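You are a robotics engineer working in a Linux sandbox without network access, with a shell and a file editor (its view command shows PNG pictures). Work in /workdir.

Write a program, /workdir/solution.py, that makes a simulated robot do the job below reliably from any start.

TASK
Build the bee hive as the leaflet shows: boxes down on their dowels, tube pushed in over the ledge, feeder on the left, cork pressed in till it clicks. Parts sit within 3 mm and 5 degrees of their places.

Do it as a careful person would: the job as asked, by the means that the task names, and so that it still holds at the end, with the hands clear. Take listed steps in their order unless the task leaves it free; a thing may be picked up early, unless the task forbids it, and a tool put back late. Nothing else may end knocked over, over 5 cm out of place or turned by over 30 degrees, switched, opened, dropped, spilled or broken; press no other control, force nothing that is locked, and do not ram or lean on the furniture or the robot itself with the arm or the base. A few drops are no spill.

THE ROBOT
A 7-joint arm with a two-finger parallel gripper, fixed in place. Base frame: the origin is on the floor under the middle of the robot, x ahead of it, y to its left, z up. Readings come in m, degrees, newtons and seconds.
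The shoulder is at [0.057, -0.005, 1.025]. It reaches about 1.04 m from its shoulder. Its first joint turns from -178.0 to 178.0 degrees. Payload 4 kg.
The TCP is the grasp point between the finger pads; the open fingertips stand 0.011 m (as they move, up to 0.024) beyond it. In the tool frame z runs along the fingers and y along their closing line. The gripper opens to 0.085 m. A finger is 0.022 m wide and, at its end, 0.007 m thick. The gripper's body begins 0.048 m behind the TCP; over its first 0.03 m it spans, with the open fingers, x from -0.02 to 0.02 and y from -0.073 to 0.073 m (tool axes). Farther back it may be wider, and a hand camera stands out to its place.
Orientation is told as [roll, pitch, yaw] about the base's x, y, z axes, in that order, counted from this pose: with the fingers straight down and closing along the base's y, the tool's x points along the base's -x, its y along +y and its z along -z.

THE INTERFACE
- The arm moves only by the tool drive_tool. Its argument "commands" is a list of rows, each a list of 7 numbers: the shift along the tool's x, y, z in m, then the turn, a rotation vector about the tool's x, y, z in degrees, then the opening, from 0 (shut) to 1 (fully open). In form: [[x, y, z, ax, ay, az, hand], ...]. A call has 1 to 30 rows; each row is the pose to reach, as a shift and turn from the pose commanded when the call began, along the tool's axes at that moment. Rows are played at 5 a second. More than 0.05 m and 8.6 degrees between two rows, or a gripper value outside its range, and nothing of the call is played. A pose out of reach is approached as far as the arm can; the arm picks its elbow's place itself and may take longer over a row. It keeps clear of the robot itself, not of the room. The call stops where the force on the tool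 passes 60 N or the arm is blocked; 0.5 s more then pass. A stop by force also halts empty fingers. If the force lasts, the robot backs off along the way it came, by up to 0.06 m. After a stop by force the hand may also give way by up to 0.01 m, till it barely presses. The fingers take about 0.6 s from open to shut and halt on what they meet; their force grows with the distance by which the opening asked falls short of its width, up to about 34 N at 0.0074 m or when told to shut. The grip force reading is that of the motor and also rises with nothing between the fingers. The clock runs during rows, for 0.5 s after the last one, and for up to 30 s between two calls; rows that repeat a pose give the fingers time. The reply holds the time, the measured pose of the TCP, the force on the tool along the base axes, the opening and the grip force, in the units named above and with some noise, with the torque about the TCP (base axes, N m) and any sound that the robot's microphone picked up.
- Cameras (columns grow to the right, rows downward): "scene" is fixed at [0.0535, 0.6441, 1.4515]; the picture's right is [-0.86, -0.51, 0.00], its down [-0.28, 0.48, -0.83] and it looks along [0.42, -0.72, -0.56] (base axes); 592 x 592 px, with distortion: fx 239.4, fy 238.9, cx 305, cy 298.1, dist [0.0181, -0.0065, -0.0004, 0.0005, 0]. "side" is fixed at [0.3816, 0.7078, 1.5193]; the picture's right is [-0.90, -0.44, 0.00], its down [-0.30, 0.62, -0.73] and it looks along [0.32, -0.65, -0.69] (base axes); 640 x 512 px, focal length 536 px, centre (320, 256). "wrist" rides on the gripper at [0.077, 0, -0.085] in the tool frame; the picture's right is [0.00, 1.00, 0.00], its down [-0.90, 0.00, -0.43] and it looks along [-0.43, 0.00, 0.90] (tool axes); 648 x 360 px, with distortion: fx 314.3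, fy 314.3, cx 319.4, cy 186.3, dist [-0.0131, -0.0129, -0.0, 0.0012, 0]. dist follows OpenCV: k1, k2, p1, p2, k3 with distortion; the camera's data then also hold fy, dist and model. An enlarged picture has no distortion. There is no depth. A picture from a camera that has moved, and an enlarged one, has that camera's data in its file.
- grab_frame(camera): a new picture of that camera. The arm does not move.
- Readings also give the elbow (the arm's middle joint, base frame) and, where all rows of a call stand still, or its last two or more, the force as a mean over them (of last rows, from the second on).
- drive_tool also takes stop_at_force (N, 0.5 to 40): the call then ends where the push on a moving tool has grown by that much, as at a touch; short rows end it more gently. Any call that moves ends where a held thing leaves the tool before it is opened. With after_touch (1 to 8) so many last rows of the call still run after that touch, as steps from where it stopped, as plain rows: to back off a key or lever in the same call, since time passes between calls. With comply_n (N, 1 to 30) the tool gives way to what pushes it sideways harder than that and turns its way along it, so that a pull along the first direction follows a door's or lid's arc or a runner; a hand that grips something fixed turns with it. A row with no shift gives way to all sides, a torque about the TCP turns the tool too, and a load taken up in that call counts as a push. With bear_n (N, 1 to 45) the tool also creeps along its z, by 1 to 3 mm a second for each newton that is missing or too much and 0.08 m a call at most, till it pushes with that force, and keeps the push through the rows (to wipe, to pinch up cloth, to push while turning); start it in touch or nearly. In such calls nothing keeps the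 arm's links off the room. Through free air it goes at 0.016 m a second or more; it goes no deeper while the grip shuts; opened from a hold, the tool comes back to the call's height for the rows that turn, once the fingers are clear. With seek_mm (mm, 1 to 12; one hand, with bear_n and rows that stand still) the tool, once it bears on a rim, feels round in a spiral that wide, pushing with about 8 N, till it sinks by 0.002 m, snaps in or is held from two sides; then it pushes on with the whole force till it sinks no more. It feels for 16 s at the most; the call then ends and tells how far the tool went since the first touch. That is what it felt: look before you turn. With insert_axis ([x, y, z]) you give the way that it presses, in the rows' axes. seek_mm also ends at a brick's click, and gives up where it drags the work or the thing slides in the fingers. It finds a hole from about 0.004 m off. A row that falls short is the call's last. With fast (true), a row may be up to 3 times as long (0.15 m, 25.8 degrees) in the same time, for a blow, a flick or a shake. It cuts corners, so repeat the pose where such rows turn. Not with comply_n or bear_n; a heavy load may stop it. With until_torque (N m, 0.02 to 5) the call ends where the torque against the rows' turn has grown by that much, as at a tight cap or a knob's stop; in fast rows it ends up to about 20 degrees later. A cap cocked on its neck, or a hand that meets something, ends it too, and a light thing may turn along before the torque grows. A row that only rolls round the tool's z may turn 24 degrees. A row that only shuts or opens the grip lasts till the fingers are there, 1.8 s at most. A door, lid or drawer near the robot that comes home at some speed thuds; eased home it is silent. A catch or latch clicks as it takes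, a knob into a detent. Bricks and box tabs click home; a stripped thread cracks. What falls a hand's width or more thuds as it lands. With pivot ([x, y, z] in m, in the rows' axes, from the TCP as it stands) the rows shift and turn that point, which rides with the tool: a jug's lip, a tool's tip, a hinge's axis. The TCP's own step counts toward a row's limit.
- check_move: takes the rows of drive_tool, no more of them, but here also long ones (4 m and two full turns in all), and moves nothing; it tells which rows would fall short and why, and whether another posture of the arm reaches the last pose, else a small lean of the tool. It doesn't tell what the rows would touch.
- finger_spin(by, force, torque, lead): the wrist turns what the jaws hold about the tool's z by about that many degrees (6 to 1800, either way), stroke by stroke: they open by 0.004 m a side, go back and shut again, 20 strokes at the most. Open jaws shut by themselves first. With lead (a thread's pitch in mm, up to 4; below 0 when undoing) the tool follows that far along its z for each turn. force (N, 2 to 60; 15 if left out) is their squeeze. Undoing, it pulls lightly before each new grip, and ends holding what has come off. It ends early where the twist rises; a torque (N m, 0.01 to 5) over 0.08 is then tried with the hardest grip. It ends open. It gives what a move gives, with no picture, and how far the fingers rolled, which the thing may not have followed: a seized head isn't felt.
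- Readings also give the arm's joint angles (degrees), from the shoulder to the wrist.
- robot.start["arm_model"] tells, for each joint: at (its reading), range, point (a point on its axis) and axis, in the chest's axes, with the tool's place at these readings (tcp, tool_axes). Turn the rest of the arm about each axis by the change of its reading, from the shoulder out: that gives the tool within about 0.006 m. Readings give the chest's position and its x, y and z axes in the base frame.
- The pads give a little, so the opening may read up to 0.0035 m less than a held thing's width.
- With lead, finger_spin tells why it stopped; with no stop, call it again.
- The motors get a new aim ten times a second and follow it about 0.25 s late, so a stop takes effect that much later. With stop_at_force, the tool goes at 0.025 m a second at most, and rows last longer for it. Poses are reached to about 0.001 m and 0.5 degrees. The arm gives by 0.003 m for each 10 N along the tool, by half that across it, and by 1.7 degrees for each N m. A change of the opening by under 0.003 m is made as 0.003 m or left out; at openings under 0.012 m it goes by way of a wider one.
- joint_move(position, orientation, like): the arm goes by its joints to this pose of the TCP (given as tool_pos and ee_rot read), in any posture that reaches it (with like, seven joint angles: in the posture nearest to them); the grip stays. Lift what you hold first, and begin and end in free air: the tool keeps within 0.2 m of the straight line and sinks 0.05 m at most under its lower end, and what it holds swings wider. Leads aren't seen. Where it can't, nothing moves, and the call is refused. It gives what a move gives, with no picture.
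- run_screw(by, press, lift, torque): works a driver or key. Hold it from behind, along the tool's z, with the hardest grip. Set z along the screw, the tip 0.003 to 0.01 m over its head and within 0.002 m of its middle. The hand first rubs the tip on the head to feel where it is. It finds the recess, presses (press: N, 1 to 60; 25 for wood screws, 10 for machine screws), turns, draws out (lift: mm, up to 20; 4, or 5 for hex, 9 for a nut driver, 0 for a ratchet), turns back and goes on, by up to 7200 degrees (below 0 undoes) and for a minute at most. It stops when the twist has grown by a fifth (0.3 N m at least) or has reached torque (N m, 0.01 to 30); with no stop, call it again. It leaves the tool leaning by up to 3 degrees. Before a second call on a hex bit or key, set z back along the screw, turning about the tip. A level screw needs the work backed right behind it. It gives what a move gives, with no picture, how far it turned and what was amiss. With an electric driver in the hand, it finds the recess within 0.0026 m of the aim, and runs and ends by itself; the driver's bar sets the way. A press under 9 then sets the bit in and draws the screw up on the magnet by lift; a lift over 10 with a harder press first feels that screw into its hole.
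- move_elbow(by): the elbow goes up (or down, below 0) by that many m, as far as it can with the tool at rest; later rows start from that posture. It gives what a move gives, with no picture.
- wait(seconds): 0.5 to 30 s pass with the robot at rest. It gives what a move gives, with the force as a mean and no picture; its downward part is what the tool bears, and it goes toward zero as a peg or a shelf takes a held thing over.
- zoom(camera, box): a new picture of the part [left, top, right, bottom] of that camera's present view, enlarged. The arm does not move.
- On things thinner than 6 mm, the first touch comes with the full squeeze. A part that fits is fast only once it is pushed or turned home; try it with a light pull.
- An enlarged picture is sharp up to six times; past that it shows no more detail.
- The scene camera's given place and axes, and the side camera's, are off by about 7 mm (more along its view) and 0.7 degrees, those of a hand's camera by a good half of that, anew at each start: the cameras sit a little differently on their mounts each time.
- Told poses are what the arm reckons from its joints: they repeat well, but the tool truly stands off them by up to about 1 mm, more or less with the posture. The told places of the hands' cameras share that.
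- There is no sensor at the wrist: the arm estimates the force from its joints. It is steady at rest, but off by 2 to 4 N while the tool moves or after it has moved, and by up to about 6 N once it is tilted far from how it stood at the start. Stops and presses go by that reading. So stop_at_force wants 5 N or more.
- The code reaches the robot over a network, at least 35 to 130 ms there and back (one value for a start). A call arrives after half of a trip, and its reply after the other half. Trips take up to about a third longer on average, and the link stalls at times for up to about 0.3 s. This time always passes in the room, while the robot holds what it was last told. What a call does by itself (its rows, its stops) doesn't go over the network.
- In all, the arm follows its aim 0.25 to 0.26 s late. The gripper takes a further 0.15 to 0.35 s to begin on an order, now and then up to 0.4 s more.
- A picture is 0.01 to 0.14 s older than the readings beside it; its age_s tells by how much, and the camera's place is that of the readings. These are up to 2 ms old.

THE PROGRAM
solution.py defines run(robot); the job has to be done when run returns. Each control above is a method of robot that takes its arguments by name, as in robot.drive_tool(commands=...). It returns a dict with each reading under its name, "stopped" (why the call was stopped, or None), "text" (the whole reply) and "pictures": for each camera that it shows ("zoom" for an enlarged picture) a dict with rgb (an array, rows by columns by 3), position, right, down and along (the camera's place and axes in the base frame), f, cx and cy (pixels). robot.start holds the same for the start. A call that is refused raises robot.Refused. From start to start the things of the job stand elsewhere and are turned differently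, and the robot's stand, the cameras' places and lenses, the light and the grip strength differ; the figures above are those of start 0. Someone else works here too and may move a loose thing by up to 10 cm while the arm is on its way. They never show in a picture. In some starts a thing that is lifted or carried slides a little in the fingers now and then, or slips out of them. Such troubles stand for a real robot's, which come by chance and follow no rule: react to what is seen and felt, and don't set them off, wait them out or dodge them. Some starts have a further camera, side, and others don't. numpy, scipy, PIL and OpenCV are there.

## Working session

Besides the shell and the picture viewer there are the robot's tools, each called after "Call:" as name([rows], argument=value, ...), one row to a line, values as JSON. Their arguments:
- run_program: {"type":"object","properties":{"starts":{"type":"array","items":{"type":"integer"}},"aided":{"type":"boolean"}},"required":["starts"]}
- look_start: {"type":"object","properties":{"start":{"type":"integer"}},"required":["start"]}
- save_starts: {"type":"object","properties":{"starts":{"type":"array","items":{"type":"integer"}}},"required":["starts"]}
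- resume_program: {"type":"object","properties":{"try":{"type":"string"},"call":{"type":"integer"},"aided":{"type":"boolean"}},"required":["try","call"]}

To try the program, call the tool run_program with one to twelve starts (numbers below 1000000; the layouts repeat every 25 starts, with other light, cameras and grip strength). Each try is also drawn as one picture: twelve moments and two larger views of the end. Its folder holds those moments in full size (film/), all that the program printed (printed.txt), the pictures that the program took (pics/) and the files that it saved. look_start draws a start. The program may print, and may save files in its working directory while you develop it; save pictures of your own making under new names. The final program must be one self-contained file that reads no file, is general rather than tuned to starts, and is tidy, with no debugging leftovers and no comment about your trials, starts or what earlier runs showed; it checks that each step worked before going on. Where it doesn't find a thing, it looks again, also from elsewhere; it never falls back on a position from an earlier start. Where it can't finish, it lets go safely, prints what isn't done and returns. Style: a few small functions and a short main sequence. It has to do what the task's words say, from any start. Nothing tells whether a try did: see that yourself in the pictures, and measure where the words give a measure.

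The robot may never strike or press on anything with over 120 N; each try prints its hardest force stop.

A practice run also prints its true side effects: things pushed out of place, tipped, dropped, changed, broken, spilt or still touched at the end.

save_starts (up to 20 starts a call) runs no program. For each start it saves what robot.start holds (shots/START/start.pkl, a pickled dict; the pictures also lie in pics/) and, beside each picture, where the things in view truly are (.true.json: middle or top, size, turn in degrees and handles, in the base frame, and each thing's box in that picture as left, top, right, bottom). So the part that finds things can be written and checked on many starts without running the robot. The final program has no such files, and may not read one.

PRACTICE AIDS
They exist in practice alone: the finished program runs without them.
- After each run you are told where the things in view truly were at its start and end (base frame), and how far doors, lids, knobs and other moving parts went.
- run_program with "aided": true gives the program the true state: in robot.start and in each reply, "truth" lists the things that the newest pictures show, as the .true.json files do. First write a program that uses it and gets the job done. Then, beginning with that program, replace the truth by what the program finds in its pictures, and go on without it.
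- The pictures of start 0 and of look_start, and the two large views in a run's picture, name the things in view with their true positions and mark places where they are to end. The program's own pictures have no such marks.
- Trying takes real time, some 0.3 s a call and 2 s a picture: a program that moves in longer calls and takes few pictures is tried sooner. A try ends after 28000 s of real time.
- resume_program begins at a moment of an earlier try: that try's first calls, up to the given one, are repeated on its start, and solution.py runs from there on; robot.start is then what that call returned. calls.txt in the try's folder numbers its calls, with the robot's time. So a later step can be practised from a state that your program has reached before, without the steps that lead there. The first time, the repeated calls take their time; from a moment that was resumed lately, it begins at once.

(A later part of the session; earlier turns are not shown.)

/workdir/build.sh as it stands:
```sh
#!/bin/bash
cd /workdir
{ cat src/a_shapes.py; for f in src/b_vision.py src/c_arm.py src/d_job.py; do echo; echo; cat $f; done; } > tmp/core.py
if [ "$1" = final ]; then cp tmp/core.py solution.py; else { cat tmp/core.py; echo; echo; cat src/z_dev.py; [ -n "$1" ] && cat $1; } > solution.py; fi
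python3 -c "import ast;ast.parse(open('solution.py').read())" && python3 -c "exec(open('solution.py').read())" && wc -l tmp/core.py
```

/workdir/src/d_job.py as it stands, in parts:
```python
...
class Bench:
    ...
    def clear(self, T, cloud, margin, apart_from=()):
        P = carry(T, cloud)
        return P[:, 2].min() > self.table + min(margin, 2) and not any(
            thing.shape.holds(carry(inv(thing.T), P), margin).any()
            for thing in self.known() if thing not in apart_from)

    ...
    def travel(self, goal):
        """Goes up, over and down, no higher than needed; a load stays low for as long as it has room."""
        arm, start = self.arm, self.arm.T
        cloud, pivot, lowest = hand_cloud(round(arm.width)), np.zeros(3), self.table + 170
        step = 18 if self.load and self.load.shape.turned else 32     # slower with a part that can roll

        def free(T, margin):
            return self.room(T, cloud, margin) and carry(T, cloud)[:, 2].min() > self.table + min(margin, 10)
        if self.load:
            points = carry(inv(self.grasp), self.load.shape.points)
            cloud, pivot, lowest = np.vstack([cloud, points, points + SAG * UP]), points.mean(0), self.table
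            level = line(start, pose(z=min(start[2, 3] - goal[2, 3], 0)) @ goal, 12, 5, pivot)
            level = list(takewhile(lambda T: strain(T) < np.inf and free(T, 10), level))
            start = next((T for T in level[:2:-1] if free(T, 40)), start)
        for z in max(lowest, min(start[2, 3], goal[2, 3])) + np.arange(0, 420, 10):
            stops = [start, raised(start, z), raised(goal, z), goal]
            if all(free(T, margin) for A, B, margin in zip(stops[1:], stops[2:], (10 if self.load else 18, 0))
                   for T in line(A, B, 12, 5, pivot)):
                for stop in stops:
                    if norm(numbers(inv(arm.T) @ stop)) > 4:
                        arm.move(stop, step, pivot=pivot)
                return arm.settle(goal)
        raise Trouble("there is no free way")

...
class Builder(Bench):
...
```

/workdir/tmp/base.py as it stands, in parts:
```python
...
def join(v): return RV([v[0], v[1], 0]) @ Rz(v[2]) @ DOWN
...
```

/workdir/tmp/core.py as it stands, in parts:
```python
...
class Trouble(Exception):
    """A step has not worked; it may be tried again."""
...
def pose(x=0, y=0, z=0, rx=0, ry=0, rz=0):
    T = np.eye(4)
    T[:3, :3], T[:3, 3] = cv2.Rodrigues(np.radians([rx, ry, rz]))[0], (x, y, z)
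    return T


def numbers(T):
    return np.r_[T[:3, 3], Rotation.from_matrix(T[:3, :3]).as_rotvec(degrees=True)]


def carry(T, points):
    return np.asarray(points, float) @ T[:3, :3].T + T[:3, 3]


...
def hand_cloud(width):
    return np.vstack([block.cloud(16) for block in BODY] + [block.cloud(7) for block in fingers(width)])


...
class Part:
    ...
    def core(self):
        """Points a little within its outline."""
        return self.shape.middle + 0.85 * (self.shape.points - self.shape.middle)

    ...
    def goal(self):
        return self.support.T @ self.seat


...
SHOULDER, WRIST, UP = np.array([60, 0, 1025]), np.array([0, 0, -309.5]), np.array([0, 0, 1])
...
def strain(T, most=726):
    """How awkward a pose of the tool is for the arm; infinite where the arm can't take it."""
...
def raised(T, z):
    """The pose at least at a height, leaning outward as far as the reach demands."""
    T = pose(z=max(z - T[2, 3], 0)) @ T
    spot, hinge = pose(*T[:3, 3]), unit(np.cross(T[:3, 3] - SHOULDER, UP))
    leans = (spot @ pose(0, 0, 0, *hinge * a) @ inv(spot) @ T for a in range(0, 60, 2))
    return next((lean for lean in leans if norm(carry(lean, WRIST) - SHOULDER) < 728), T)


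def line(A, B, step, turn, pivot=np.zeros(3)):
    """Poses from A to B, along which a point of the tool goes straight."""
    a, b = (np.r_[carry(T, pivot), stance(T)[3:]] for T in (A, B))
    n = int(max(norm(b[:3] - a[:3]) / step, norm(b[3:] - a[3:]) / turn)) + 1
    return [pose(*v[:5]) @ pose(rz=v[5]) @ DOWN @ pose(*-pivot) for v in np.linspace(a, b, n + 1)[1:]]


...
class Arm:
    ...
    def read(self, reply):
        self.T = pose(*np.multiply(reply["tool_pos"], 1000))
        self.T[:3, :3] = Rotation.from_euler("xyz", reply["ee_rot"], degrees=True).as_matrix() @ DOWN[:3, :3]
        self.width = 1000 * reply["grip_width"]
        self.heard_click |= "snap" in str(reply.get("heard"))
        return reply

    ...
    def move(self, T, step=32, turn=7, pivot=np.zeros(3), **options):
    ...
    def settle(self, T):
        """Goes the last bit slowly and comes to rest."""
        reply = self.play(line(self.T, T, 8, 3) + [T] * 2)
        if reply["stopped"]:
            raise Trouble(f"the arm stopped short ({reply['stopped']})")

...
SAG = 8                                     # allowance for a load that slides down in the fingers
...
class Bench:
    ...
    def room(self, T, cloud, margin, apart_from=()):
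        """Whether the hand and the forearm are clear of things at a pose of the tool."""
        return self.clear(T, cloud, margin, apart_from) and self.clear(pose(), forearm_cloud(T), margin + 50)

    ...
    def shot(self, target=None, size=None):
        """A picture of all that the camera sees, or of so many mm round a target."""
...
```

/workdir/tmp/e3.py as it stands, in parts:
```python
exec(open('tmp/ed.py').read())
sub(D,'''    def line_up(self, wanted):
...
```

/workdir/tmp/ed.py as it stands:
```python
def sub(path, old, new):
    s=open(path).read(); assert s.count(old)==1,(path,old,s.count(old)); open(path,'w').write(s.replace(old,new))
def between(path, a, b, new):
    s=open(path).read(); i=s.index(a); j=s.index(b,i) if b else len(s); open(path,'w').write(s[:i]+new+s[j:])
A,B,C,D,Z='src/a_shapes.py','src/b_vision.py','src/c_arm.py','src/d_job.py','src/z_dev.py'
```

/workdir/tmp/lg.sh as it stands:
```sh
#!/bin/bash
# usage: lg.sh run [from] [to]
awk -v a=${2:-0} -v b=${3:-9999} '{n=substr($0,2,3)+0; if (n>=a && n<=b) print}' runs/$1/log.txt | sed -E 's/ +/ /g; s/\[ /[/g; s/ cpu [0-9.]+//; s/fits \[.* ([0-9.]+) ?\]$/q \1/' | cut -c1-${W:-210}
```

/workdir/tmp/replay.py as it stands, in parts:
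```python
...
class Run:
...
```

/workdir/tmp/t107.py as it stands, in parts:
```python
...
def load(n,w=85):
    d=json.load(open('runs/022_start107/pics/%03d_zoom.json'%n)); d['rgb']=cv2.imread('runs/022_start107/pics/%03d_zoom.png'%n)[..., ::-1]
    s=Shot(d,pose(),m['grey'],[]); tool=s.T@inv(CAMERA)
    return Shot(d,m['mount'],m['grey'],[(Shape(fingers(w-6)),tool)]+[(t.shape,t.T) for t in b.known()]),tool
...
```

```bash
cd /workdir; python3 - <<'E'
import glob,re,numpy as np
np.set_printoptions(suppress=True,precision=2,linewidth=170)
R=[]
for f in sorted(glob.glob('runs/0[12][0-9]_*/log.txt')):
    if int(f[5:8])<19: continue
    t=open(f).read(); m=re.search(r"calibrate \('mount', array\(\[(.*?)\]\), 'floor', array\(\[(.*?)\]\)",t,re.S)
    if not m: continue
    a=np.array(eval(m[1])); b=np.array(eval(m[2]))
    e=np.r_[(b[0]-570+25)%50-25,(b[1]-40+25)%50-25,b[2]-770,b[5]]
    R.append((f[5:-8],e,a))
E=np.array([r[1] for r in R]); print(len(R),E.mean(0),E.std(0))
for r in sorted(R,key=lambda r:-np.abs(r[1]/[1,1,1,.4]).max())[:6]: print(*r)
E
grep -n calibrate runs/026_start138/log.txt | cut -c1-260; ls runs/026_start138/v0[0-3]*face*
```

```text
68 [-0.16  0.03  0.66 -0.1 ] [0.7  0.68 0.6  0.32]
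021_start60 [ 0.22 -0.13  2.68  0.24] [-0.35 -3.76  7.01 -0.11 -0.4   0.1 ]
021_start50 [-0.28  0.18  0.44  0.92] [ 5.2  -3.25 -4.67 -0.27 -0.08 -0.5 ]
020_start32 [-0.95 -0.85  1.87 -0.82] [ 1.72 -1.96  6.55 -0.01  0.02  0.41]
024_start115 [ 0.26 -1.01  1.36 -0.8 ] [ 2.24 -1.4  -0.28 -0.18  0.24  0.33]
024_start122 [-0.99  1.43  1.82 -0.02] [-0.3   0.86 -0.81  0.07 -0.43 -0.21]
026_start134 [ 0.55  1.15  1.75 -0.39] [ 4.2  -1.95  2.72 -0.03 -0.01  0.38]
3:[ 22    45] calibrate ('mount', array([ 2.7 , -0.84,  4.84,  0.28, -0.2 , -0.4 ]), 'floor', array([569.01, -59.4 , 769.9 ,   0.  ,   0.  ,   0.63])) fits [1. 1. 1.] cpu 12.9
runs/026_start138/v009_face.jpg
runs/026_start138/v012_face.jpg
runs/026_start138/v015_face.jpg
runs/026_start138/v019_face.jpg
runs/026_start138/v022_face.jpg
```

```bash
cd /workdir; cat > tmp/e4.py <<'E'
exec(open('tmp/ed.py').read())
sub(A,'''        """Points a little within its outline."""
        return self.shape.middle + 0.85 *''','''        """Points within its outline, and clear of the dowels that it may sit on."""
        return self.shape.middle + 0.78 *''')
sub(D,'''        for z in max(lowest, min(start[2, 3], goal[2, 3])) + np.arange(0, 420, 10):
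            stops = [start, raised(start, z), raised(goal, z), goal]
            if all(free(T, margin) for A, B, margin in zip(stops[1:], stops[2:], (10 if self.load else 18, 0))
                   for T in line(A, B, 12, 5, pivot)):
''','''            corners.append(pose(y=start[1, 3] - goal[1, 3]) @ goal)
        for z, corner in product(max(lowest, min(start[2, 3], goal[2, 3])) + np.arange(0, 420, 10), corners):
            stops = [start, raised(start, z), raised(corner, z), raised(goal, z), goal]
            if all(free(T, margin) for A, B, margin in zip(stops[1:], stops[2:], (berth, berth, 0))
                   for T in line(A, B, 12, 5, pivot)):
''')
sub(D,'''        cloud, pivot, lowest = hand_cloud(round(arm.width)), np.zeros(3), self.table + 170
        step = 18 if self.load and self.load.shape.turned else 32     # slower with a part that can roll
''','''        cloud, pivot, lowest, corners = hand_cloud(round(arm.width)), np.zeros(3), self.table + 170, [goal]
        step = 18 if self.load and self.load.shape.turned else 32     # slower with a part that can roll
        berth = 10 if self.load else 18
''')
E
python3 tmp/e4.py; ./build.sh; sed -n '/def travel/,/no free way/p' src/d_job.py; cat > tmp/t137.py <<'E'
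exec(open('tmp/replay.py').read())
class Rb:
    start=dict(tool_pos=[0.4,0,1],ee_rot=[0,0,0],grip_width=0.085)
def bench(m):
    b=Builder(Rb())
    for t in [b.floor,b.block,b.leaflet]+b.parts: t.T=m['things'][t.name]
    b.table=m['table']; b.arm.T=m['tool']; return b
if __name__=='__main__':
    b=bench(Run('runs/026_start137').shots[178])
    for p in b.parts:
        for q in b.parts: q.T=q.goal
        print(p.name, np.mean([b.clear(pose(*np.random.randn(3)*0.7)@p.goal,p.core,-2,[p]) for _ in range(50)]))
E
python3 tmp/t137.py
```

```text
1074 tmp/core.py
    def travel(self, goal):
        """Goes up, over and down, no higher than needed; a load stays low for as long as it has room."""
        arm, start = self.arm, self.arm.T
        cloud, pivot, lowest, corners = hand_cloud(round(arm.width)), np.zeros(3), self.table + 170, [goal]
        step = 18 if self.load and self.load.shape.turned else 32     # slower with a part that can roll
        berth = 10 if self.load else 18

        def free(T, margin):
            return self.room(T, cloud, margin) and carry(T, cloud)[:, 2].min() > self.table + min(margin, 10)
        if self.load:
            points = carry(inv(self.grasp), self.load.shape.points)
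            cloud, pivot, lowest = np.vstack([cloud, points, points + SAG * UP]), points.mean(0), self.table
            level = line(start, pose(z=min(start[2, 3] - goal[2, 3], 0)) @ goal, 12, 5, pivot)
            level = list(takewhile(lambda T: strain(T) < np.inf and free(T, 10), level))
            start = next((T for T in level[:2:-1] if free(T, 40)), start)
            corners.append(pose(y=start[1, 3] - goal[1, 3]) @ goal)
        for z, corner in product(max(lowest, min(start[2, 3], goal[2, 3])) + np.arange(0, 420, 10), corners):
            stops = [start, raised(start, z), raised(corner, z), raised(goal, z), goal]
            if all(free(T, margin) for A, B, margin in zip(stops[1:], stops[2:], (berth, berth, 0))
                   for T in line(A, B, 12, 5, pivot)):
                for stop in stops:
                    if norm(numbers(inv(arm.T) @ stop)) > 4:
                        arm.move(stop, step, pivot=pivot)
                return arm.settle(goal)
        raise Trouble("there is no free way")
nest box 0.12
entrance tube 1.0
brood box 0.68
lower honey box 0.7
upper honey box 0.0
lid 0.0
cork 1.0
feeder 1.0
```

```bash
cd /workdir; cat > tmp/e5.py <<'E'
exec(open('tmp/ed.py').read())
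between(D,'    def travel(self, goal):','    def shot(self','''    def route(self, goal):
        """Stops that lead up, over and down, no higher than needed; a load stays low for as long as it has room."""
        start, cloud, pivot = self.arm.T, hand_cloud(round(self.arm.width)), np.zeros(3)
        lowest, berth, corners = self.table + 170, 18, [goal]

        def free(T, margin):
            return self.room(T, cloud, margin) and carry(T, cloud)[:, 2].min() > self.table + min(margin, 10)
        if self.load:
            points = carry(inv(self.grasp), self.load.shape.points)
            cloud, pivot = np.vstack([cloud, points, points + SAG * UP]), points.mean(0)
            level = line(start, pose(z=min(start[2, 3] - goal[2, 3], 0)) @ goal, 12, 5, pivot)
            level = list(takewhile(lambda T: strain(T) < np.inf and free(T, 10), level))
            start = next((T for T in level[:2:-1] if free(T, 40)), start)
            corner = raised(pose(y=start[1, 3] - goal[1, 3]) @ goal, 0)
            lowest, berth, corners = self.table, 10, [goal] + [corner] * int(strain(corner, 730) < np.inf)
        for z, corner in product(max(lowest, min(start[2, 3], goal[2, 3])) + np.arange(0, 420, 10), corners):
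            stops = [start, raised(start, z), raised(corner, z), raised(goal, z), goal]
            if all(free(T, margin) for A, B, margin in zip(stops[1:], stops[2:], (berth, berth, 0))
                   for T in line(A, B, 12, 5, pivot)):
                return stops, pivot
        raise Trouble("there is no free way")

    def travel(self, goal):
        """Takes the hand to a pose, more slowly with a part that could roll away."""
        stops, pivot = self.route(goal)
        for stop in stops:
            if norm(numbers(inv(self.arm.T) @ stop)) > 4:
                self.arm.move(stop, 18 if self.load and self.load.shape.turned else 32, pivot=pivot)
        self.arm.settle(goal)

''')
E
python3 tmp/e5.py; ./build.sh; cat > tmp/t_route.py <<'E'
exec(open('tmp/t137.py').read().replace("if __name__=='__main__':","if 0:"))
import os
b=bench(Run('runs/026_start137').shots[178])
for i,p in enumerate(b.parts):
    for j,q in enumerate(b.parts): q.T=q.goal if j<i else None
    print(p.name, np.mean([b.clear(pose(*np.random.randn(3)*0.7)@p.goal,p.core,-2,[p]) for _ in range(50)]),end='; ')
print()
for d in sorted(glob.glob('runs/024_*'))[:12]:
    r=Run(d); ks=sorted(r.shots); out=[]
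    for a,c in zip(ks,ks[1:]):
        if r.shots[c]['load'] and not r.shots[a]['load']:
            b=bench(r.shots[a]); n=r.shots[c]['load']; p=next(q for q in b.parts if q.name==n)
            b.load,b.grasp=p,r.shots[c]['grasp']; b.arm.width=r.shots[c]['width']
            b.arm.T=raised(pose(z=30)@r.shots[a]['tool']@pose(z=50),0); goal=r.shots[c]['tool']
            t=time.time(); stops,_=b.route(goal)
            cs=[carry(s@inv(b.grasp),p.shape.middle)-b.floor.T[:3,3] for s in stops]
            out.append('%s %+.0f%s'%(n[:4],max(c_[2] for c_ in cs)-cs[-1][2],'c' if norm(cs[2]-cs[3])>5 else ''))
            if n[:4]=='entr': out.append(str([c_.round().astype(int).tolist() for c_ in (cs[0],cs[2])]))
    print(d[-3:],' '.join(out))
E
python3 tmp/t_route.py
```

```text
1078 tmp/core.py
nest box 1.0; entrance tube 1.0; brood box 1.0; lower honey box 1.0; upper honey box 1.0; lid 0.92; cork 1.0; feeder 1.0; 
112 nest +0 entr +6c [[-73, 188, 11], [-107, 185, 31]] broo +0 lowe +0c uppe +0c lid +0c cork +21 feed +0c
113 nest +18 entr +5 [[-114, 186, 11], [-107, -1, 31]] broo +0c lowe +0c uppe +0c lid +0c cork +21 feed +0c
114 nest +0c entr +5c [[-100, 166, 10], [-108, 169, 30]] broo +0 lowe +0 uppe +0c lid +0c cork +19 feed +1
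115 nest +20 entr +6c [[-101, 187, 11], [-109, 188, 31]] broo +0c lowe +0c uppe +0c lid +0c cork +20 feed +0c
116 nest +0 entr +4 [[-118, 153, 10], [-109, 0, 30]] broo +0c broo +0 lowe +0 uppe +0c lid +0c cork +21 feed +0c
117 nest +20 entr +4 [[-112, 186, 10], [-107, -1, 30]] broo +0c lowe +0c uppe +3 lid +0c cork +21 feed +0c
118 nest +19 entr +5 [[-105, 189, 10], [-107, 1, 30]] broo +0c lowe +0c uppe +0c lid +0 lid +0c cork +22 feed +0c
119 nest +10 entr +5 [[-120, 154, 10], [-109, 2, 30]] broo +0c lowe +0c uppe +0c lid +0 cork +19 feed +130 feed +0c
120 nest +9 entr +4 [[-121, 155, 11], [-108, 0, 31]] broo +0c lowe +0c uppe +0c lid +0c cork +19 feed +1c
121 nest +0 entr +8 [[-121, 163, 11], [-107, 0, 31]] broo +0c lowe +0c uppe +0c lid +0c cork +19 feed +0c
122 nest +18 entr +5 [[-107, 185, 10], [-108, 0, 30]] broo +0c lowe +0c uppe +0c lid +0c cork +22 feed +0c
123 nest +20 entr +6 [[-105, 391, 11], [-108, -1, 31]] broo +0c lowe +0c uppe +0c lid +0c cork +21 feed +0c
```

```bash
cd /workdir; python3 tmp/t_new.py | grep paint | cut -c1-120; ./build.sh
```

```text
('paint', 'brood box') 26 median 0.51 [(0.44, '020_start31', 31), (0.45, '019_start14', 32), (0.46, '019_start15', 29)]
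('paint', 'cork') 29 median 1.0 [(0.97, '020_start45', 37), (1.0, '019_start10', 35), (1.0, '019_start11', 33)]
('paint', 'entrance tube') 29 median 1.0 [(0.87, '019_start11', 36), (0.9, '019_start16', 32), (0.96, '019_start22', 36)
('paint', 'feeder') 28 median 0.88 [(0.33, '019_start19', 277), (0.62, '020_start45', 43), (0.67, '020_start34', 31)]
('paint', 'feeder block') 27 median 0.65 [(0.62, '023_start107', 36), (0.63, '019_start10', 36), (0.63, '019_start18', 3
('paint', 'floor board') 26 median 0.79 [(0.77, '019_start10', 7), (0.79, '019_start11', 6), (0.79, '019_start15', 6)]
('paint', 'lid') 33 median 0.74 [(0.62, '020_start32', 31), (0.62, '020_start32', 170), (0.63, '019_start18', 31)]
('paint', 'lower honey box') 27 median 0.93 [(0.89, '019_start21', 26), (0.9, '019_start22', 27), (0.9, '019_start22', 1
('paint', 'nest box') 27 median 0.43 [(0.31, '019_start10', 29), (0.33, '020_start29', 28), (0.36, '020_start25', 29)]
('paint', 'upper honey box') 26 median 0.91 [(0.55, '019_start21', 27), (0.66, '019_start15', 27), (0.7, '019_start2', 2
1078 tmp/core.py
```

Call:
run_program(starts=[144,145,146,147,148,149,150,151,152,153,154,155], aided=true)

```text
start 144: the program ran to its end; ended at 632 s after 308 calls; force stops 0; side effects: none; picture: runs/027_start144/film.png
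truly, at the start (base frame, m): blue nest box middle [0.601, 0.255, 0.77], turned 93.0 degrees; green brood box middle [0.799, 0.224, 0.77], turned 114.0 degrees; yellow honey box middle [0.591, -0.174, 0.763], turned -98.0 degrees; yellow honey box middle [0.796, -0.184, 0.763], turned -73.0 degrees; red hive lid middle [0.659, -0.396, 0.759], turned 11.0 degrees; syrup feeder middle [0.78, 0.468, 0.77], turned 167.0 degrees; bamboo entrance tube middle [0.535, 0.404, 0.75], turned -80.0 degrees; cork middle [0.601, 0.416, 0.755], turned -155.0 degrees
truly, at the end (base frame, m): blue nest box middle [0.671, 0.039, 0.8], turned -90.0 degrees; green brood box middle [0.671, 0.039, 0.85], turned -90.0 degrees; yellow honey box middle [0.671, 0.039, 0.928], turned -90.0 degrees; yellow honey box middle [0.671, 0.039, 0.893], turned -90.0 degrees; red hive lid middle [0.67, 0.038, 0.959], turned -90.0 degrees; syrup feeder middle [0.67, 0.074, 0.974], turned 91.0 degrees; bamboo entrance tube middle [0.6, 0.039, 0.795], turned -87.0 degrees; cork middle [0.67, 0.002, 0.963], turned -142.0 degrees
lower honey box: it has been moved
lower honey box: it is not where it was
The hive is built.
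built 8 calls 308 time 631.9 cpu 188

start 145: the program ran to its end; ended at 1078 s after 482 calls; force stops 0; side effects: none; picture: runs/027_start145/film.png
truly, at the start (base frame, m): blue nest box middle [0.602, 0.293, 0.77], turned -89.0 degrees; green brood box middle [0.791, 0.291, 0.77], turned 168.0 degrees; yellow honey box middle [0.584, -0.122, 0.763], turned -101.0 degrees; yellow honey box middle [0.913, -0.057, 0.763], turned 66.0 degrees; red hive lid middle [0.607, -0.342, 0.759], turned -84.0 degrees; syrup feeder middle [0.629, 0.461, 0.757], turned 89.0 degrees; bamboo entrance tube middle [0.532, 0.458, 0.75], turned -109.0 degrees; cork middle [0.589, 0.405, 0.755], turned -14.0 degrees
truly, at the end (base frame, m): blue nest box middle [0.67, 0.089, 0.8], turned -90.0 degrees; green brood box middle [0.67, 0.089, 0.85], turned -90.0 degrees; yellow honey box middle [0.67, 0.089, 0.928], turned -90.0 degrees; yellow honey box middle [0.67, 0.09, 0.893], turned 90.0 degrees; red hive lid middle [0.67, 0.09, 0.959], turned -90.0 degrees; syrup feeder middle [0.67, 0.126, 0.974], turned -87.0 degrees; bamboo entrance tube middle [0.6, 0.089, 0.795], turned -87.0 degrees; cork middle [0.67, 0.054, 0.963], turned 15.0 degrees
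brood box: it has been moved
lid: the arm stopped short (stopped in row 6: the held thing left the tool; the commanded pose is now the measured one)
lid: the arm stopped short (stopped in row 4: the held thing left the tool; the commanded pose is now the measured one)
feeder: the arm stopped short (stopped in row 9: the held thing left the tool; the commanded pose is now the measured one)
feeder: there is no way to take it
feeder: the arm stopped short (stopped in row 14: the held thing left the tool; the commanded pose is now the measured one)
feeder: the arm stopped short (out of reach)
feeder: the arm stopped short (out of reach)
The hive is built.
built 8 calls 482 time 1078.2 cpu 447

start 146: the program ran to its end; ended at 614 s after 285 calls; force stops 0; side effects: none; picture: runs/027_start146/film.png
truly, at the start (base frame, m): blue nest box middle [0.474, 0.201, 0.77], turned -85.0 degrees; green brood box middle [0.715, 0.153, 0.77], turned 46.0 degrees; yellow honey box middle [0.509, -0.205, 0.763], turned -72.0 degrees; yellow honey box middle [0.789, -0.143, 0.763], turned -45.0 degrees; red hive lid middle [0.558, -0.416, 0.759], turned 88.0 degrees; syrup feeder middle [0.526, 0.32, 0.77], turned 105.0 degrees; bamboo entrance tube middle [0.428, 0.373, 0.75], turned -71.0 degrees; cork middle [0.613, 0.47, 0.755], turned 100.0 degrees; feeder block middle [0.62, 0.33, 0.751], turned -90.0 degrees
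truly, at the end (base frame, m): blue nest box middle [0.57, -0.01, 0.8], turned -90.0 degrees; green brood box middle [0.57, -0.01, 0.85], turned -90.0 degrees; yellow honey box middle [0.571, -0.01, 0.928], turned -90.0 degrees; yellow honey box middle [0.57, -0.01, 0.893], turned -90.0 degrees; red hive lid middle [0.57, -0.01, 0.959], turned -90.0 degrees; syrup feeder middle [0.57, 0.026, 0.974], turned 150.0 degrees; bamboo entrance tube middle [0.5, -0.01, 0.795], turned -88.0 degrees; cork middle [0.57, -0.046, 0.963], turned 124.0 degrees
The hive is built.
built 8 calls 285 time 613.6 cpu 206

start 147: the program ran to its end; ended at 732 s after 346 calls; force stops 0; side effects: none; picture: runs/027_start147/film.png
truly, at the start (base frame, m): blue nest box middle [0.53, 0.318, 0.77], turned -92.0 degrees; green brood box middle [0.718, 0.32, 0.77], turned -93.0 degrees; yellow honey box middle [0.557, -0.057, 0.763], turned -97.0 degrees; yellow honey box middle [0.814, -0.047, 0.763], turned -134.0 degrees; red hive lid middle [0.682, -0.265, 0.759], turned -72.0 degrees; syrup feeder middle [0.761, 0.471, 0.77], turned 32.0 degrees; bamboo entrance tube middle [0.514, 0.43, 0.75], turned -90.0 degrees; cork middle [0.546, 0.511, 0.755], turned -41.0 degrees
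truly, at the end (base frame, m): blue nest box middle [0.62, 0.139, 0.8], turned -90.0 degrees; green brood box middle [0.62, 0.14, 0.85], turned -90.0 degrees; yellow honey box middle [0.62, 0.14, 0.928], turned -90.0 degrees; yellow honey box middle [0.62, 0.14, 0.893], turned -90.0 degrees; red hive lid middle [0.62, 0.14, 0.959], turned -90.0 degrees; syrup feeder middle [0.619, 0.175, 0.974], turned 61.0 degrees; bamboo entrance tube middle [0.549, 0.139, 0.795], turned -88.0 degrees; cork middle [0.62, 0.104, 0.963], turned -113.0 degrees
cork: the arm stopped short (stopped in row 6: the held thing left the tool; the commanded pose is now the measured one)
The hive is built.
built 8 calls 346 time 732.0 cpu 273

start 148: the program ran to its end; ended at 547 s after 280 calls; force stops 0; side effects: none; picture: runs/027_start148/film.png
truly, at the start (base frame, m): blue nest box middle [0.547, 0.295, 0.77], turned -87.0 degrees; green brood box middle [0.739, 0.298, 0.77], turned 96.0 degrees; yellow honey box middle [0.577, -0.094, 0.763], turned 139.0 degrees; yellow honey box middle [0.869, -0.073, 0.763], turned 29.0 degrees; red hive lid middle [0.648, -0.322, 0.759], turned -27.0 degrees; syrup feeder middle [0.662, 0.54, 0.77], turned 76.0 degrees; bamboo entrance tube middle [0.565, 0.48, 0.75], turned -101.0 degrees; cork middle [0.568, 0.411, 0.755], turned 11.0 degrees
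truly, at the end (base frame, m): blue nest box middle [0.67, 0.09, 0.8], turned -90.0 degrees; green brood box middle [0.67, 0.09, 0.85], turned 90.0 degrees; yellow honey box middle [0.67, 0.089, 0.928], turned 90.0 degrees; yellow honey box middle [0.67, 0.09, 0.893], turned 90.0 degrees; red hive lid middle [0.67, 0.09, 0.959], turned -90.0 degrees; syrup feeder middle [0.671, 0.125, 0.974], turned 15.0 degrees; bamboo entrance tube middle [0.599, 0.089, 0.795], turned -87.0 degrees; cork middle [0.67, 0.054, 0.963], turned 30.0 degrees
The hive is built.
built 8 calls 280 time 547.4 cpu 165

start 149: the program ran to its end; ended at 578 s after 299 calls; force stops 0; side effects: none; picture: runs/027_start149/film.png
truly, at the start (base frame, m): blue nest box middle [0.632, 0.199, 0.77], turned -8.0 degrees; green brood box middle [0.802, 0.192, 0.77], turned -179.0 degrees; yellow honey box middle [0.627, -0.205, 0.763], turned -104.0 degrees; yellow honey box middle [0.89, -0.127, 0.763], turned -80.0 degrees; red hive lid middle [0.626, -0.429, 0.759], turned -53.0 degrees; syrup feeder middle [0.809, 0.352, 0.77], turned 151.0 degrees; bamboo entrance tube middle [0.546, 0.325, 0.75], turned -92.0 degrees; cork middle [0.612, 0.341, 0.755], turned 45.0 degrees
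truly, at the end (base frame, m): blue nest box middle [0.671, -0.01, 0.8], turned -90.0 degrees; green brood box middle [0.671, -0.01, 0.85], turned 90.0 degrees; yellow honey box middle [0.67, -0.01, 0.928], turned -90.0 degrees; yellow honey box middle [0.67, -0.01, 0.893], turned -90.0 degrees; red hive lid middle [0.671, -0.01, 0.959], turned -90.0 degrees; syrup feeder middle [0.671, 0.026, 0.974], turned -180.0 degrees; bamboo entrance tube middle [0.6, -0.01, 0.795], turned -90.0 degrees; cork middle [0.671, -0.046, 0.963], turned -50.0 degrees
The hive is built.
built 8 calls 299 time 577.6 cpu 165

start 150: the program ran to its end; ended at 612 s after 284 calls; force stops 0; side effects: none; picture: runs/027_start150/film.png
truly, at the start (base frame, m): blue nest box middle [0.596, 0.2, 0.77], turned 6.0 degrees; green brood box middle [0.793, 0.2, 0.77], turned 106.0 degrees; yellow honey box middle [0.616, -0.23, 0.763], turned 23.0 degrees; yellow honey box middle [0.908, -0.071, 0.763], turned -13.0 degrees; red hive lid middle [0.601, -0.442, 0.759], turned -73.0 degrees; syrup feeder middle [0.754, 0.426, 0.77], turned -166.0 degrees; bamboo entrance tube middle [0.535, 0.337, 0.75], turned -60.0 degrees; cork middle [0.617, 0.361, 0.755], turned -57.0 degrees
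truly, at the end (base frame, m): blue nest box middle [0.669, -0.011, 0.8], turned -90.0 degrees; green brood box middle [0.67, -0.011, 0.85], turned 90.0 degrees; yellow honey box middle [0.67, -0.01, 0.928], turned 90.0 degrees; yellow honey box middle [0.67, -0.01, 0.893], turned -90.0 degrees; red hive lid middle [0.67, -0.01, 0.959], turned -90.0 degrees; syrup feeder middle [0.669, 0.026, 0.974], turned -151.0 degrees; bamboo entrance tube middle [0.599, -0.01, 0.795], turned -88.0 degrees; cork middle [0.67, -0.046, 0.963], turned -144.0 degrees
brood box: it has been moved
The hive is built.
built 8 calls 284 time 612.2 cpu 177

start 151: the program ran to its end; ended at 559 s after 277 calls; force stops 0; side effects: none; picture: runs/027_start151/film.png
truly, at the start (base frame, m): blue nest box middle [0.628, 0.206, 0.77], turned 92.0 degrees; green brood box middle [0.861, 0.221, 0.77], turned -136.0 degrees; yellow honey box middle [0.631, -0.13, 0.763], turned 2.0 degrees; yellow honey box middle [0.876, -0.119, 0.763], turned -12.0 degrees; red hive lid middle [0.649, -0.344, 0.759], turned 175.0 degrees; syrup feeder middle [0.607, 0.47, 0.77], turned 48.0 degrees; bamboo entrance tube middle [0.633, 0.396, 0.75], turned -71.0 degrees; cork middle [0.701, 0.343, 0.755], turned -133.0 degrees
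truly, at the end (base frame, m): blue nest box middle [0.72, 0.04, 0.8], turned -90.0 degrees; green brood box middle [0.72, 0.04, 0.85], turned -90.0 degrees; yellow honey box middle [0.72, 0.04, 0.928], turned -90.0 degrees; yellow honey box middle [0.72, 0.04, 0.893], turned -90.0 degrees; red hive lid middle [0.72, 0.039, 0.959], turned -90.0 degrees; syrup feeder middle [0.72, 0.075, 0.974], turned 48.0 degrees; bamboo entrance tube middle [0.649, 0.039, 0.795], turned -87.0 degrees; cork middle [0.72, 0.003, 0.963], turned -112.0 degrees
The hive is built.
built 8 calls 277 time 558.7 cpu 161

start 152: the program ran to its end; ended at 606 s after 295 calls; force stops 0; side effects: none; picture: runs/027_start152/film.png
truly, at the start (base frame, m): blue nest box middle [0.522, 0.223, 0.77], turned -92.0 degrees; green brood box middle [0.709, 0.208, 0.77], turned -86.0 degrees; yellow honey box middle [0.534, -0.199, 0.763], turned -83.0 degrees; yellow honey box middle [0.804, -0.171, 0.763], turned -140.0 degrees; red hive lid middle [0.604, -0.384, 0.759], turned -178.0 degrees; syrup feeder middle [0.784, 0.342, 0.77], turned 57.0 degrees; bamboo entrance tube middle [0.564, 0.343, 0.75], turned -105.0 degrees; cork middle [0.646, 0.445, 0.755], turned -118.0 degrees
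truly, at the end (base frame, m): blue nest box middle [0.62, -0.01, 0.8], turned -90.0 degrees; green brood box middle [0.62, -0.01, 0.85], turned -90.0 degrees; yellow honey box middle [0.62, -0.01, 0.928], turned -90.0 degrees; yellow honey box middle [0.62, -0.01, 0.893], turned -90.0 degrees; red hive lid middle [0.621, -0.01, 0.959], turned -90.0 degrees; syrup feeder middle [0.621, 0.025, 0.974], turned -33.0 degrees; bamboo entrance tube middle [0.549, -0.009, 0.795], turned -90.0 degrees; cork middle [0.621, -0.046, 0.963], turned 128.0 degrees
lid: the arm stopped short (stopped in row 4: the held thing left the tool; the commanded pose is now the measured one)
The hive is built.
built 8 calls 295 time 606.1 cpu 179

start 153: the program ran to its end; ended at 621 s after 308 calls; force stops 0; side effects: none; picture: runs/027_start153/film.png
truly, at the start (base frame, m): blue nest box middle [0.565, 0.238, 0.77], turned 111.0 degrees; green brood box middle [0.794, 0.245, 0.77], turned 18.0 degrees; yellow honey box middle [0.573, -0.14, 0.763], turned -1.0 degrees; yellow honey box middle [0.81, -0.135, 0.763], turned 26.0 degrees; red hive lid middle [0.644, -0.42, 0.759], turned -59.0 degrees; syrup feeder middle [0.637, 0.448, 0.77], turned 56.0 degrees; bamboo entrance tube middle [0.541, 0.391, 0.75], turned -70.0 degrees; cork middle [0.613, 0.367, 0.755], turned -81.0 degrees
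truly, at the end (base frame, m): blue nest box middle [0.67, 0.039, 0.8], turned -90.0 degrees; green brood box middle [0.67, 0.039, 0.85], turned -90.0 degrees; yellow honey box middle [0.67, 0.039, 0.928], turned 90.0 degrees; yellow honey box middle [0.669, 0.039, 0.893], turned 90.0 degrees; red hive lid middle [0.67, 0.039, 0.959], turned -91.0 degrees; syrup feeder middle [0.671, 0.076, 0.974], turned 101.0 degrees; bamboo entrance tube middle [0.599, 0.039, 0.795], turned -87.0 degrees; cork middle [0.67, 0.003, 0.963], turned -54.0 degrees
nest box: it has been moved
The hive is built.
built 8 calls 308 time 620.5 cpu 188

start 154: the program ran to its end; ended at 541 s after 272 calls; force stops 0; side effects: none; picture: runs/027_start154/film.png
truly, at the start (base frame, m): blue nest box middle [0.578, 0.266, 0.77], turned 5.0 degrees; green brood box middle [0.765, 0.275, 0.77], turned -81.0 degrees; yellow honey box middle [0.612, -0.104, 0.763], turned -83.0 degrees; yellow honey box middle [0.845, -0.144, 0.763], turned -9.0 degrees; red hive lid middle [0.642, -0.32, 0.759], turned -159.0 degrees; syrup feeder middle [0.729, 0.532, 0.77], turned -104.0 degrees; bamboo entrance tube middle [0.556, 0.456, 0.75], turned -117.0 degrees; cork middle [0.557, 0.396, 0.755], turned 39.0 degrees
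truly, at the end (base frame, m): blue nest box middle [0.67, 0.09, 0.8], turned -90.0 degrees; green brood box middle [0.67, 0.09, 0.85], turned -90.0 degrees; yellow honey box middle [0.67, 0.09, 0.928], turned -90.0 degrees; yellow honey box middle [0.669, 0.09, 0.893], turned 90.0 degrees; red hive lid middle [0.67, 0.09, 0.959], turned -90.0 degrees; syrup feeder middle [0.67, 0.126, 0.974], turned 164.0 degrees; bamboo entrance tube middle [0.6, 0.091, 0.795], turned -89.0 degrees; cork middle [0.67, 0.054, 0.963], turned 57.0 degrees
The hive is built.
built 8 calls 272 time 540.7 cpu 150

start 155: the program ran to its end; ended at 617 s after 291 calls; force stops 0; side effects: none; picture: runs/027_start155/film.png
truly, at the start (base frame, m): blue nest box middle [0.522, 0.248, 0.77], turned 104.0 degrees; green brood box middle [0.704, 0.255, 0.77], turned -81.0 degrees; yellow honey box middle [0.542, -0.155, 0.763], turned -73.0 degrees; yellow honey box middle [0.834, 0.01, 0.763], turned 75.0 degrees; red hive lid middle [0.587, -0.372, 0.759], turned 93.0 degrees; syrup feeder middle [0.67, 0.38, 0.776], turned -90.0 degrees; bamboo entrance tube middle [0.524, 0.374, 0.75], turned -122.0 degrees; cork middle [0.705, 0.454, 0.755], turned -63.0 degrees; feeder block middle [0.67, 0.38, 0.751], turned -90.0 degrees
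truly, at the end (base frame, m): blue nest box middle [0.62, 0.04, 0.8], turned -90.0 degrees; green brood box middle [0.62, 0.04, 0.85], turned -90.0 degrees; yellow honey box middle [0.62, 0.04, 0.928], turned -90.0 degrees; yellow honey box middle [0.62, 0.04, 0.893], turned 90.0 degrees; red hive lid middle [0.621, 0.04, 0.959], turned -90.0 degrees; syrup feeder middle [0.621, 0.076, 0.974], turned -120.0 degrees; bamboo entrance tube middle [0.549, 0.04, 0.795], turned -89.0 degrees; cork middle [0.621, 0.004, 0.963], turned -40.0 degrees
The hive is built.
built 8 calls 291 time 616.9 cpu 179
```

```bash
cd /workdir; W=215 tmp/lg.sh 027_start145 300 | grep -v -e recognise -e check_neigh
```

```text
[304 624] locate cork at [669.79 53.72 948.12 -0.17 0.13 -0.36] off goal [0.02 -0.05 0.3 0. -0. -0. ] err [-0.16 -0.24 0.12] yawerr -105.4 tilt 0 q 1.
[308 631] locate feeder at [658.61 460.09 758.44 -126.75 1.2 126.72] off goal [-13.32 334.8 -184.22 -126.99 0.61 126.68] err [-0.38 -0.34 1.41] yawerr 179.9 tilt 92 q 0.83
[309 631] plan feeder final True grasp 5 w34 pick 8.1 [607. 461. 769. -1. -30. 179.] place 37.5 [668. 136. 995. -58. -15. 285.] fits []
[319 652] pick width 33.3 q 0.77
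[320 655] drive_tool {} pos [0.6286, 0.3225, 0.7994] F [-0.2, -0.5, -1.0] M [-0.15, -0.04, 0.13] w 0.0 STOP stopped in row 9: the held thing left the tool; the commanded pose is now the measured one
[337 703] locate feeder at [711.56 198.19 760.54 128.57 5.68 -120.44] off goal [41.29 73.24 -182.77 128.6 6.26 -120.18] err [0.75 0.44 1.57] yawerr -2.9 tilt 92 q 0.93
[338 703] plan TROUBLE there is no way to take it fits []
[341 738] locate feeder at [711.77 197.11 758.67 125.75 3.34 -125.72] off goal [41.51 72.16 -184.64 125.79 3.92 -125.47] err [0.81 0.52 1.64] yawerr -2.0 tilt 92 q 0.81
[342 738] plan feeder final False grasp 13 w60 pick 38.2 [681. 198. 762. -45. -6. 94.] place 74.4 [646. -122. 762. 0. 0. 135.] fits []
[346 784] drive_tool {} pos [0.6747, 0.2334, 0.8071] F [-0.1, 0.1, -0.6] M [-0.15, 0.02, 0.09] w 0.0711 out of reach, approached as far as the arm can: row 4 (row 4: joint 4 at its end (1 is at the shoulder); short 
[347 785] drive_tool {} pos [0.6744, 0.2314, 0.8027] F [0.6, -0.2, 0.5] M [-0.22, 0.25, 0.1] w 0.0711 out of reach, approached as far as the arm can: row 2 (row 2: joint 4 at its end (1 is at the shoulder); short by
[352 792] pick width 59.9 q 0.75
[357 805] check_hold change [-1.66 -0.06 5.79 -0.01 -0. 0.11] off goal [-2.46 -224.4 -172.09 -41.74 -101.2 100.9 ] w 59.9 err [-0.33 0.71 -0.82] yawerr 88.9 tilt 91 q 0.8
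[359 807] check_hold change [0.24 -0.23 -0.2 0.02 -0. 0. ] off goal [-0.87 -226.27 -181.03 -41.32 -100.94 100.92] w 59.9 err [0.23 -0.2 -0.61] yawerr 89.9 tilt 90 q 0.84
[360 811] drive_tool {'stop_at_force': 6} pos [0.648, -0.1238, 0.7664] F [0.9, -0.8, -1.2] M [0.02, 0.26, 0.02] w 0.0599 STOP stopped in row 14: touch as the tool got
[367 820] locate feeder at [673.81 -107.16 759.44 105.24 41.74 -99.56] off goal [5.49 -232.35 -184.84 105.21 42.15 -99.19] err [-0.02 -0.66 0.74] yawerr -4.3 tilt 92 q 0.92
[368 820] plan feeder final True grasp 5 w34 pick 20.9 [634. -144. 766. 33. -35. 223.] place 23.4 [670. 117. 998. 45. -0. 90.] fits []
[377 841] pick width 32.8 q 0.89
[379 849] drive_tool {} pos [0.6387, -0.0784, 1.0339] F [-1.6, -2.8, -3.3] M [0.31, -0.3, 0.18] w 0.0 STOP heard: thud | stopped in row 14: the held thing left the tool; the commanded pose is now the measured one
[387 862] locate feeder at [474.62 -107.02 758.65 2.26 90.02 -2.25] off goal [-193.69 -233.47 -186.09 2.1 89.9 -1.83] err [0.58 -0.52 1.61] yawerr 170.1 tilt 92 q 0.96
[388 862] plan feeder final True grasp 5 w34 pick 8.0 [526. -110. 769. 2. 30. 177.] place 37.2 [665. 117. 995. 52. -30. 240.] fits []
[397 880] pick width 33.3 q 0.87
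[398 888] drive_tool {} pos [0.5278, -0.1094, 1.0247] F [-1.8, -0.6, -1.7] M [-0.09, -0.14, 0.09] w 0.0333 out of reach, approached as far as the arm can: row 13 (row 13: joint 6 at its end (1 is at the shoulder); s
[401 898] drive_tool {'stop_at_force': 8} pos [0.5272, -0.1094, 0.7697] F [0.0, -0.1, -0.1] M [-0.25, -0.01, 0.09] w 0.0333 STOP stopped in row 21: touch as the tool got
[408 906] locate feeder at [473.94 -104.63 758.53 1.53 90.03 -1.53] off goal [-194.39 -231.09 -186.19 1.37 89.91 -1.11] err [0.92 0.35 1.5 ] yawerr 154.1 tilt 92 q 0.89
[409 906] plan feeder final True grasp 5 w34 pick 20.0 [525. -106. 769. 1. 30. 178.] place 37.2 [665. 117. 995. 52. -30. 240.] fits []
[418 925] pick width 33.3 q 0.87
[419 932] drive_tool {} pos [0.5254, -0.1066, 1.0284] F [-1.5, -1.0, -0.9] M [0.03, -0.16, -0.09] w 0.0333 out of reach, approached as far as the arm can: row 13 (row 13: joint 6 at its end (1 is at the shoulder); s
[422 941] drive_tool {'stop_at_force': 8} pos [0.5263, -0.1065, 0.7699] F [-0.5, -1.4, -0.6] M [0.07, 0.08, 0.06] w 0.0333 STOP stopped in row 21: touch as the tool got
[429 952] locate feeder at [473.44 -102.25 758.31 3.67 89.97 -3.67] off goal [-194.91 -228.71 -186.41 3.52 89.85 -3.25] err [0.34 -0.7 1.28] yawerr 145.3 tilt 92 q 0.85
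[430 952] plan feeder final False grasp 7 w34 pick 0.0 [520. -106. 770. 0. 0. 175.] place 66.2 [503. -88. 769. -0. -0. 270.] fits []
[439 998] pick width 33.3 q 0.76
[442 1003] check_hold change [-0.64 0.56 0.92 0. -0.09 -0.04] off goal [-163.94 -261.67 -167.44 -68.72 -69.73 -68.85] w 33.3 err [0.06 -0.36 1.23] yawerr -29.9 tilt 92 q 0.86
[444 1005] check_hold change [0.17 0.07 -0.16 0. -0.18 -0.03] off goal [-165.79 -260.7 -181.36 -69.05 -69.12 -69.08] w 33.3 err [0.43 0.59 0.42] yawerr -120.8 tilt 92 q 0.76
[446 1006] check_hold change [-0.18 0.11 0.3 0. -0.19 -0.04] off goal [-164.88 -261.45 -180.87 -69.31 -69.79 -68.99] w 33.3 err [0.32 -0.17 0.6 ] yawerr -30.2 tilt 92 q 0.81
[447 1010] drive_tool {'stop_at_force': 6} pos [0.5029, -0.0885, 0.7703] F [-0.3, -1.2, -0.8] M [0.05, -0.28, 0.08] w 0.0333 STOP stopped in row 11: touch as the tool got
[454 1021] locate feeder at [502.66 -135.59 758.41 -68.11 70.06 68.08] off goal [-165.47 -261.86 -186.34 -68.32 69.67 68.34] err [0.5 -0.6 1.39] yawerr 148.3 tilt 92 q 0.77
[455 1021] plan feeder final True grasp 2 w34 pick 33.2 [504. -83. 765. -60. 2. 88.] place 9.9 [670. 120. 996. 30. -0. 90.] fits []
[465 1045] pick width 33.6 q 0.78
[470 1057] check_hold change [-0.03 -0.9 0.64 -0.01 0.29 0.01] off goal [0.51 0.37 36.26 0.01 0.36 89.96] w 33.6 err [1. -0.56 -0.13] yawerr 86.6 tilt 3 q 0.83
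[472 1058] check_hold change [-0.04 -0.02 -0.23 0.01 0.27 -0.01] off goal [0.16 -0.37 21.17 -0.28 0.49 89.91] w 33.6 err [0.56 -0.2 0.78] yawerr 86.6 tilt 3 q 0.77
[473 1064] drive_tool {'stop_at_force': 8} pos [0.6694, 0.1187, 0.9971] F [-1.6, -1.9, -0.5] M [0.29, -0.16, 0.14] w 0.0336 STOP stopped in row 23: touch as the tool got
[480 1075] locate feeder at [670.27 125.78 944.16 -0.13 0.1 -0.36] off goal [0.05 0.03 0.55 0.03 -0.03 0. ] err [0.34 -0.15 0.16] yawerr -3.4 tilt 0 q 0.78
```

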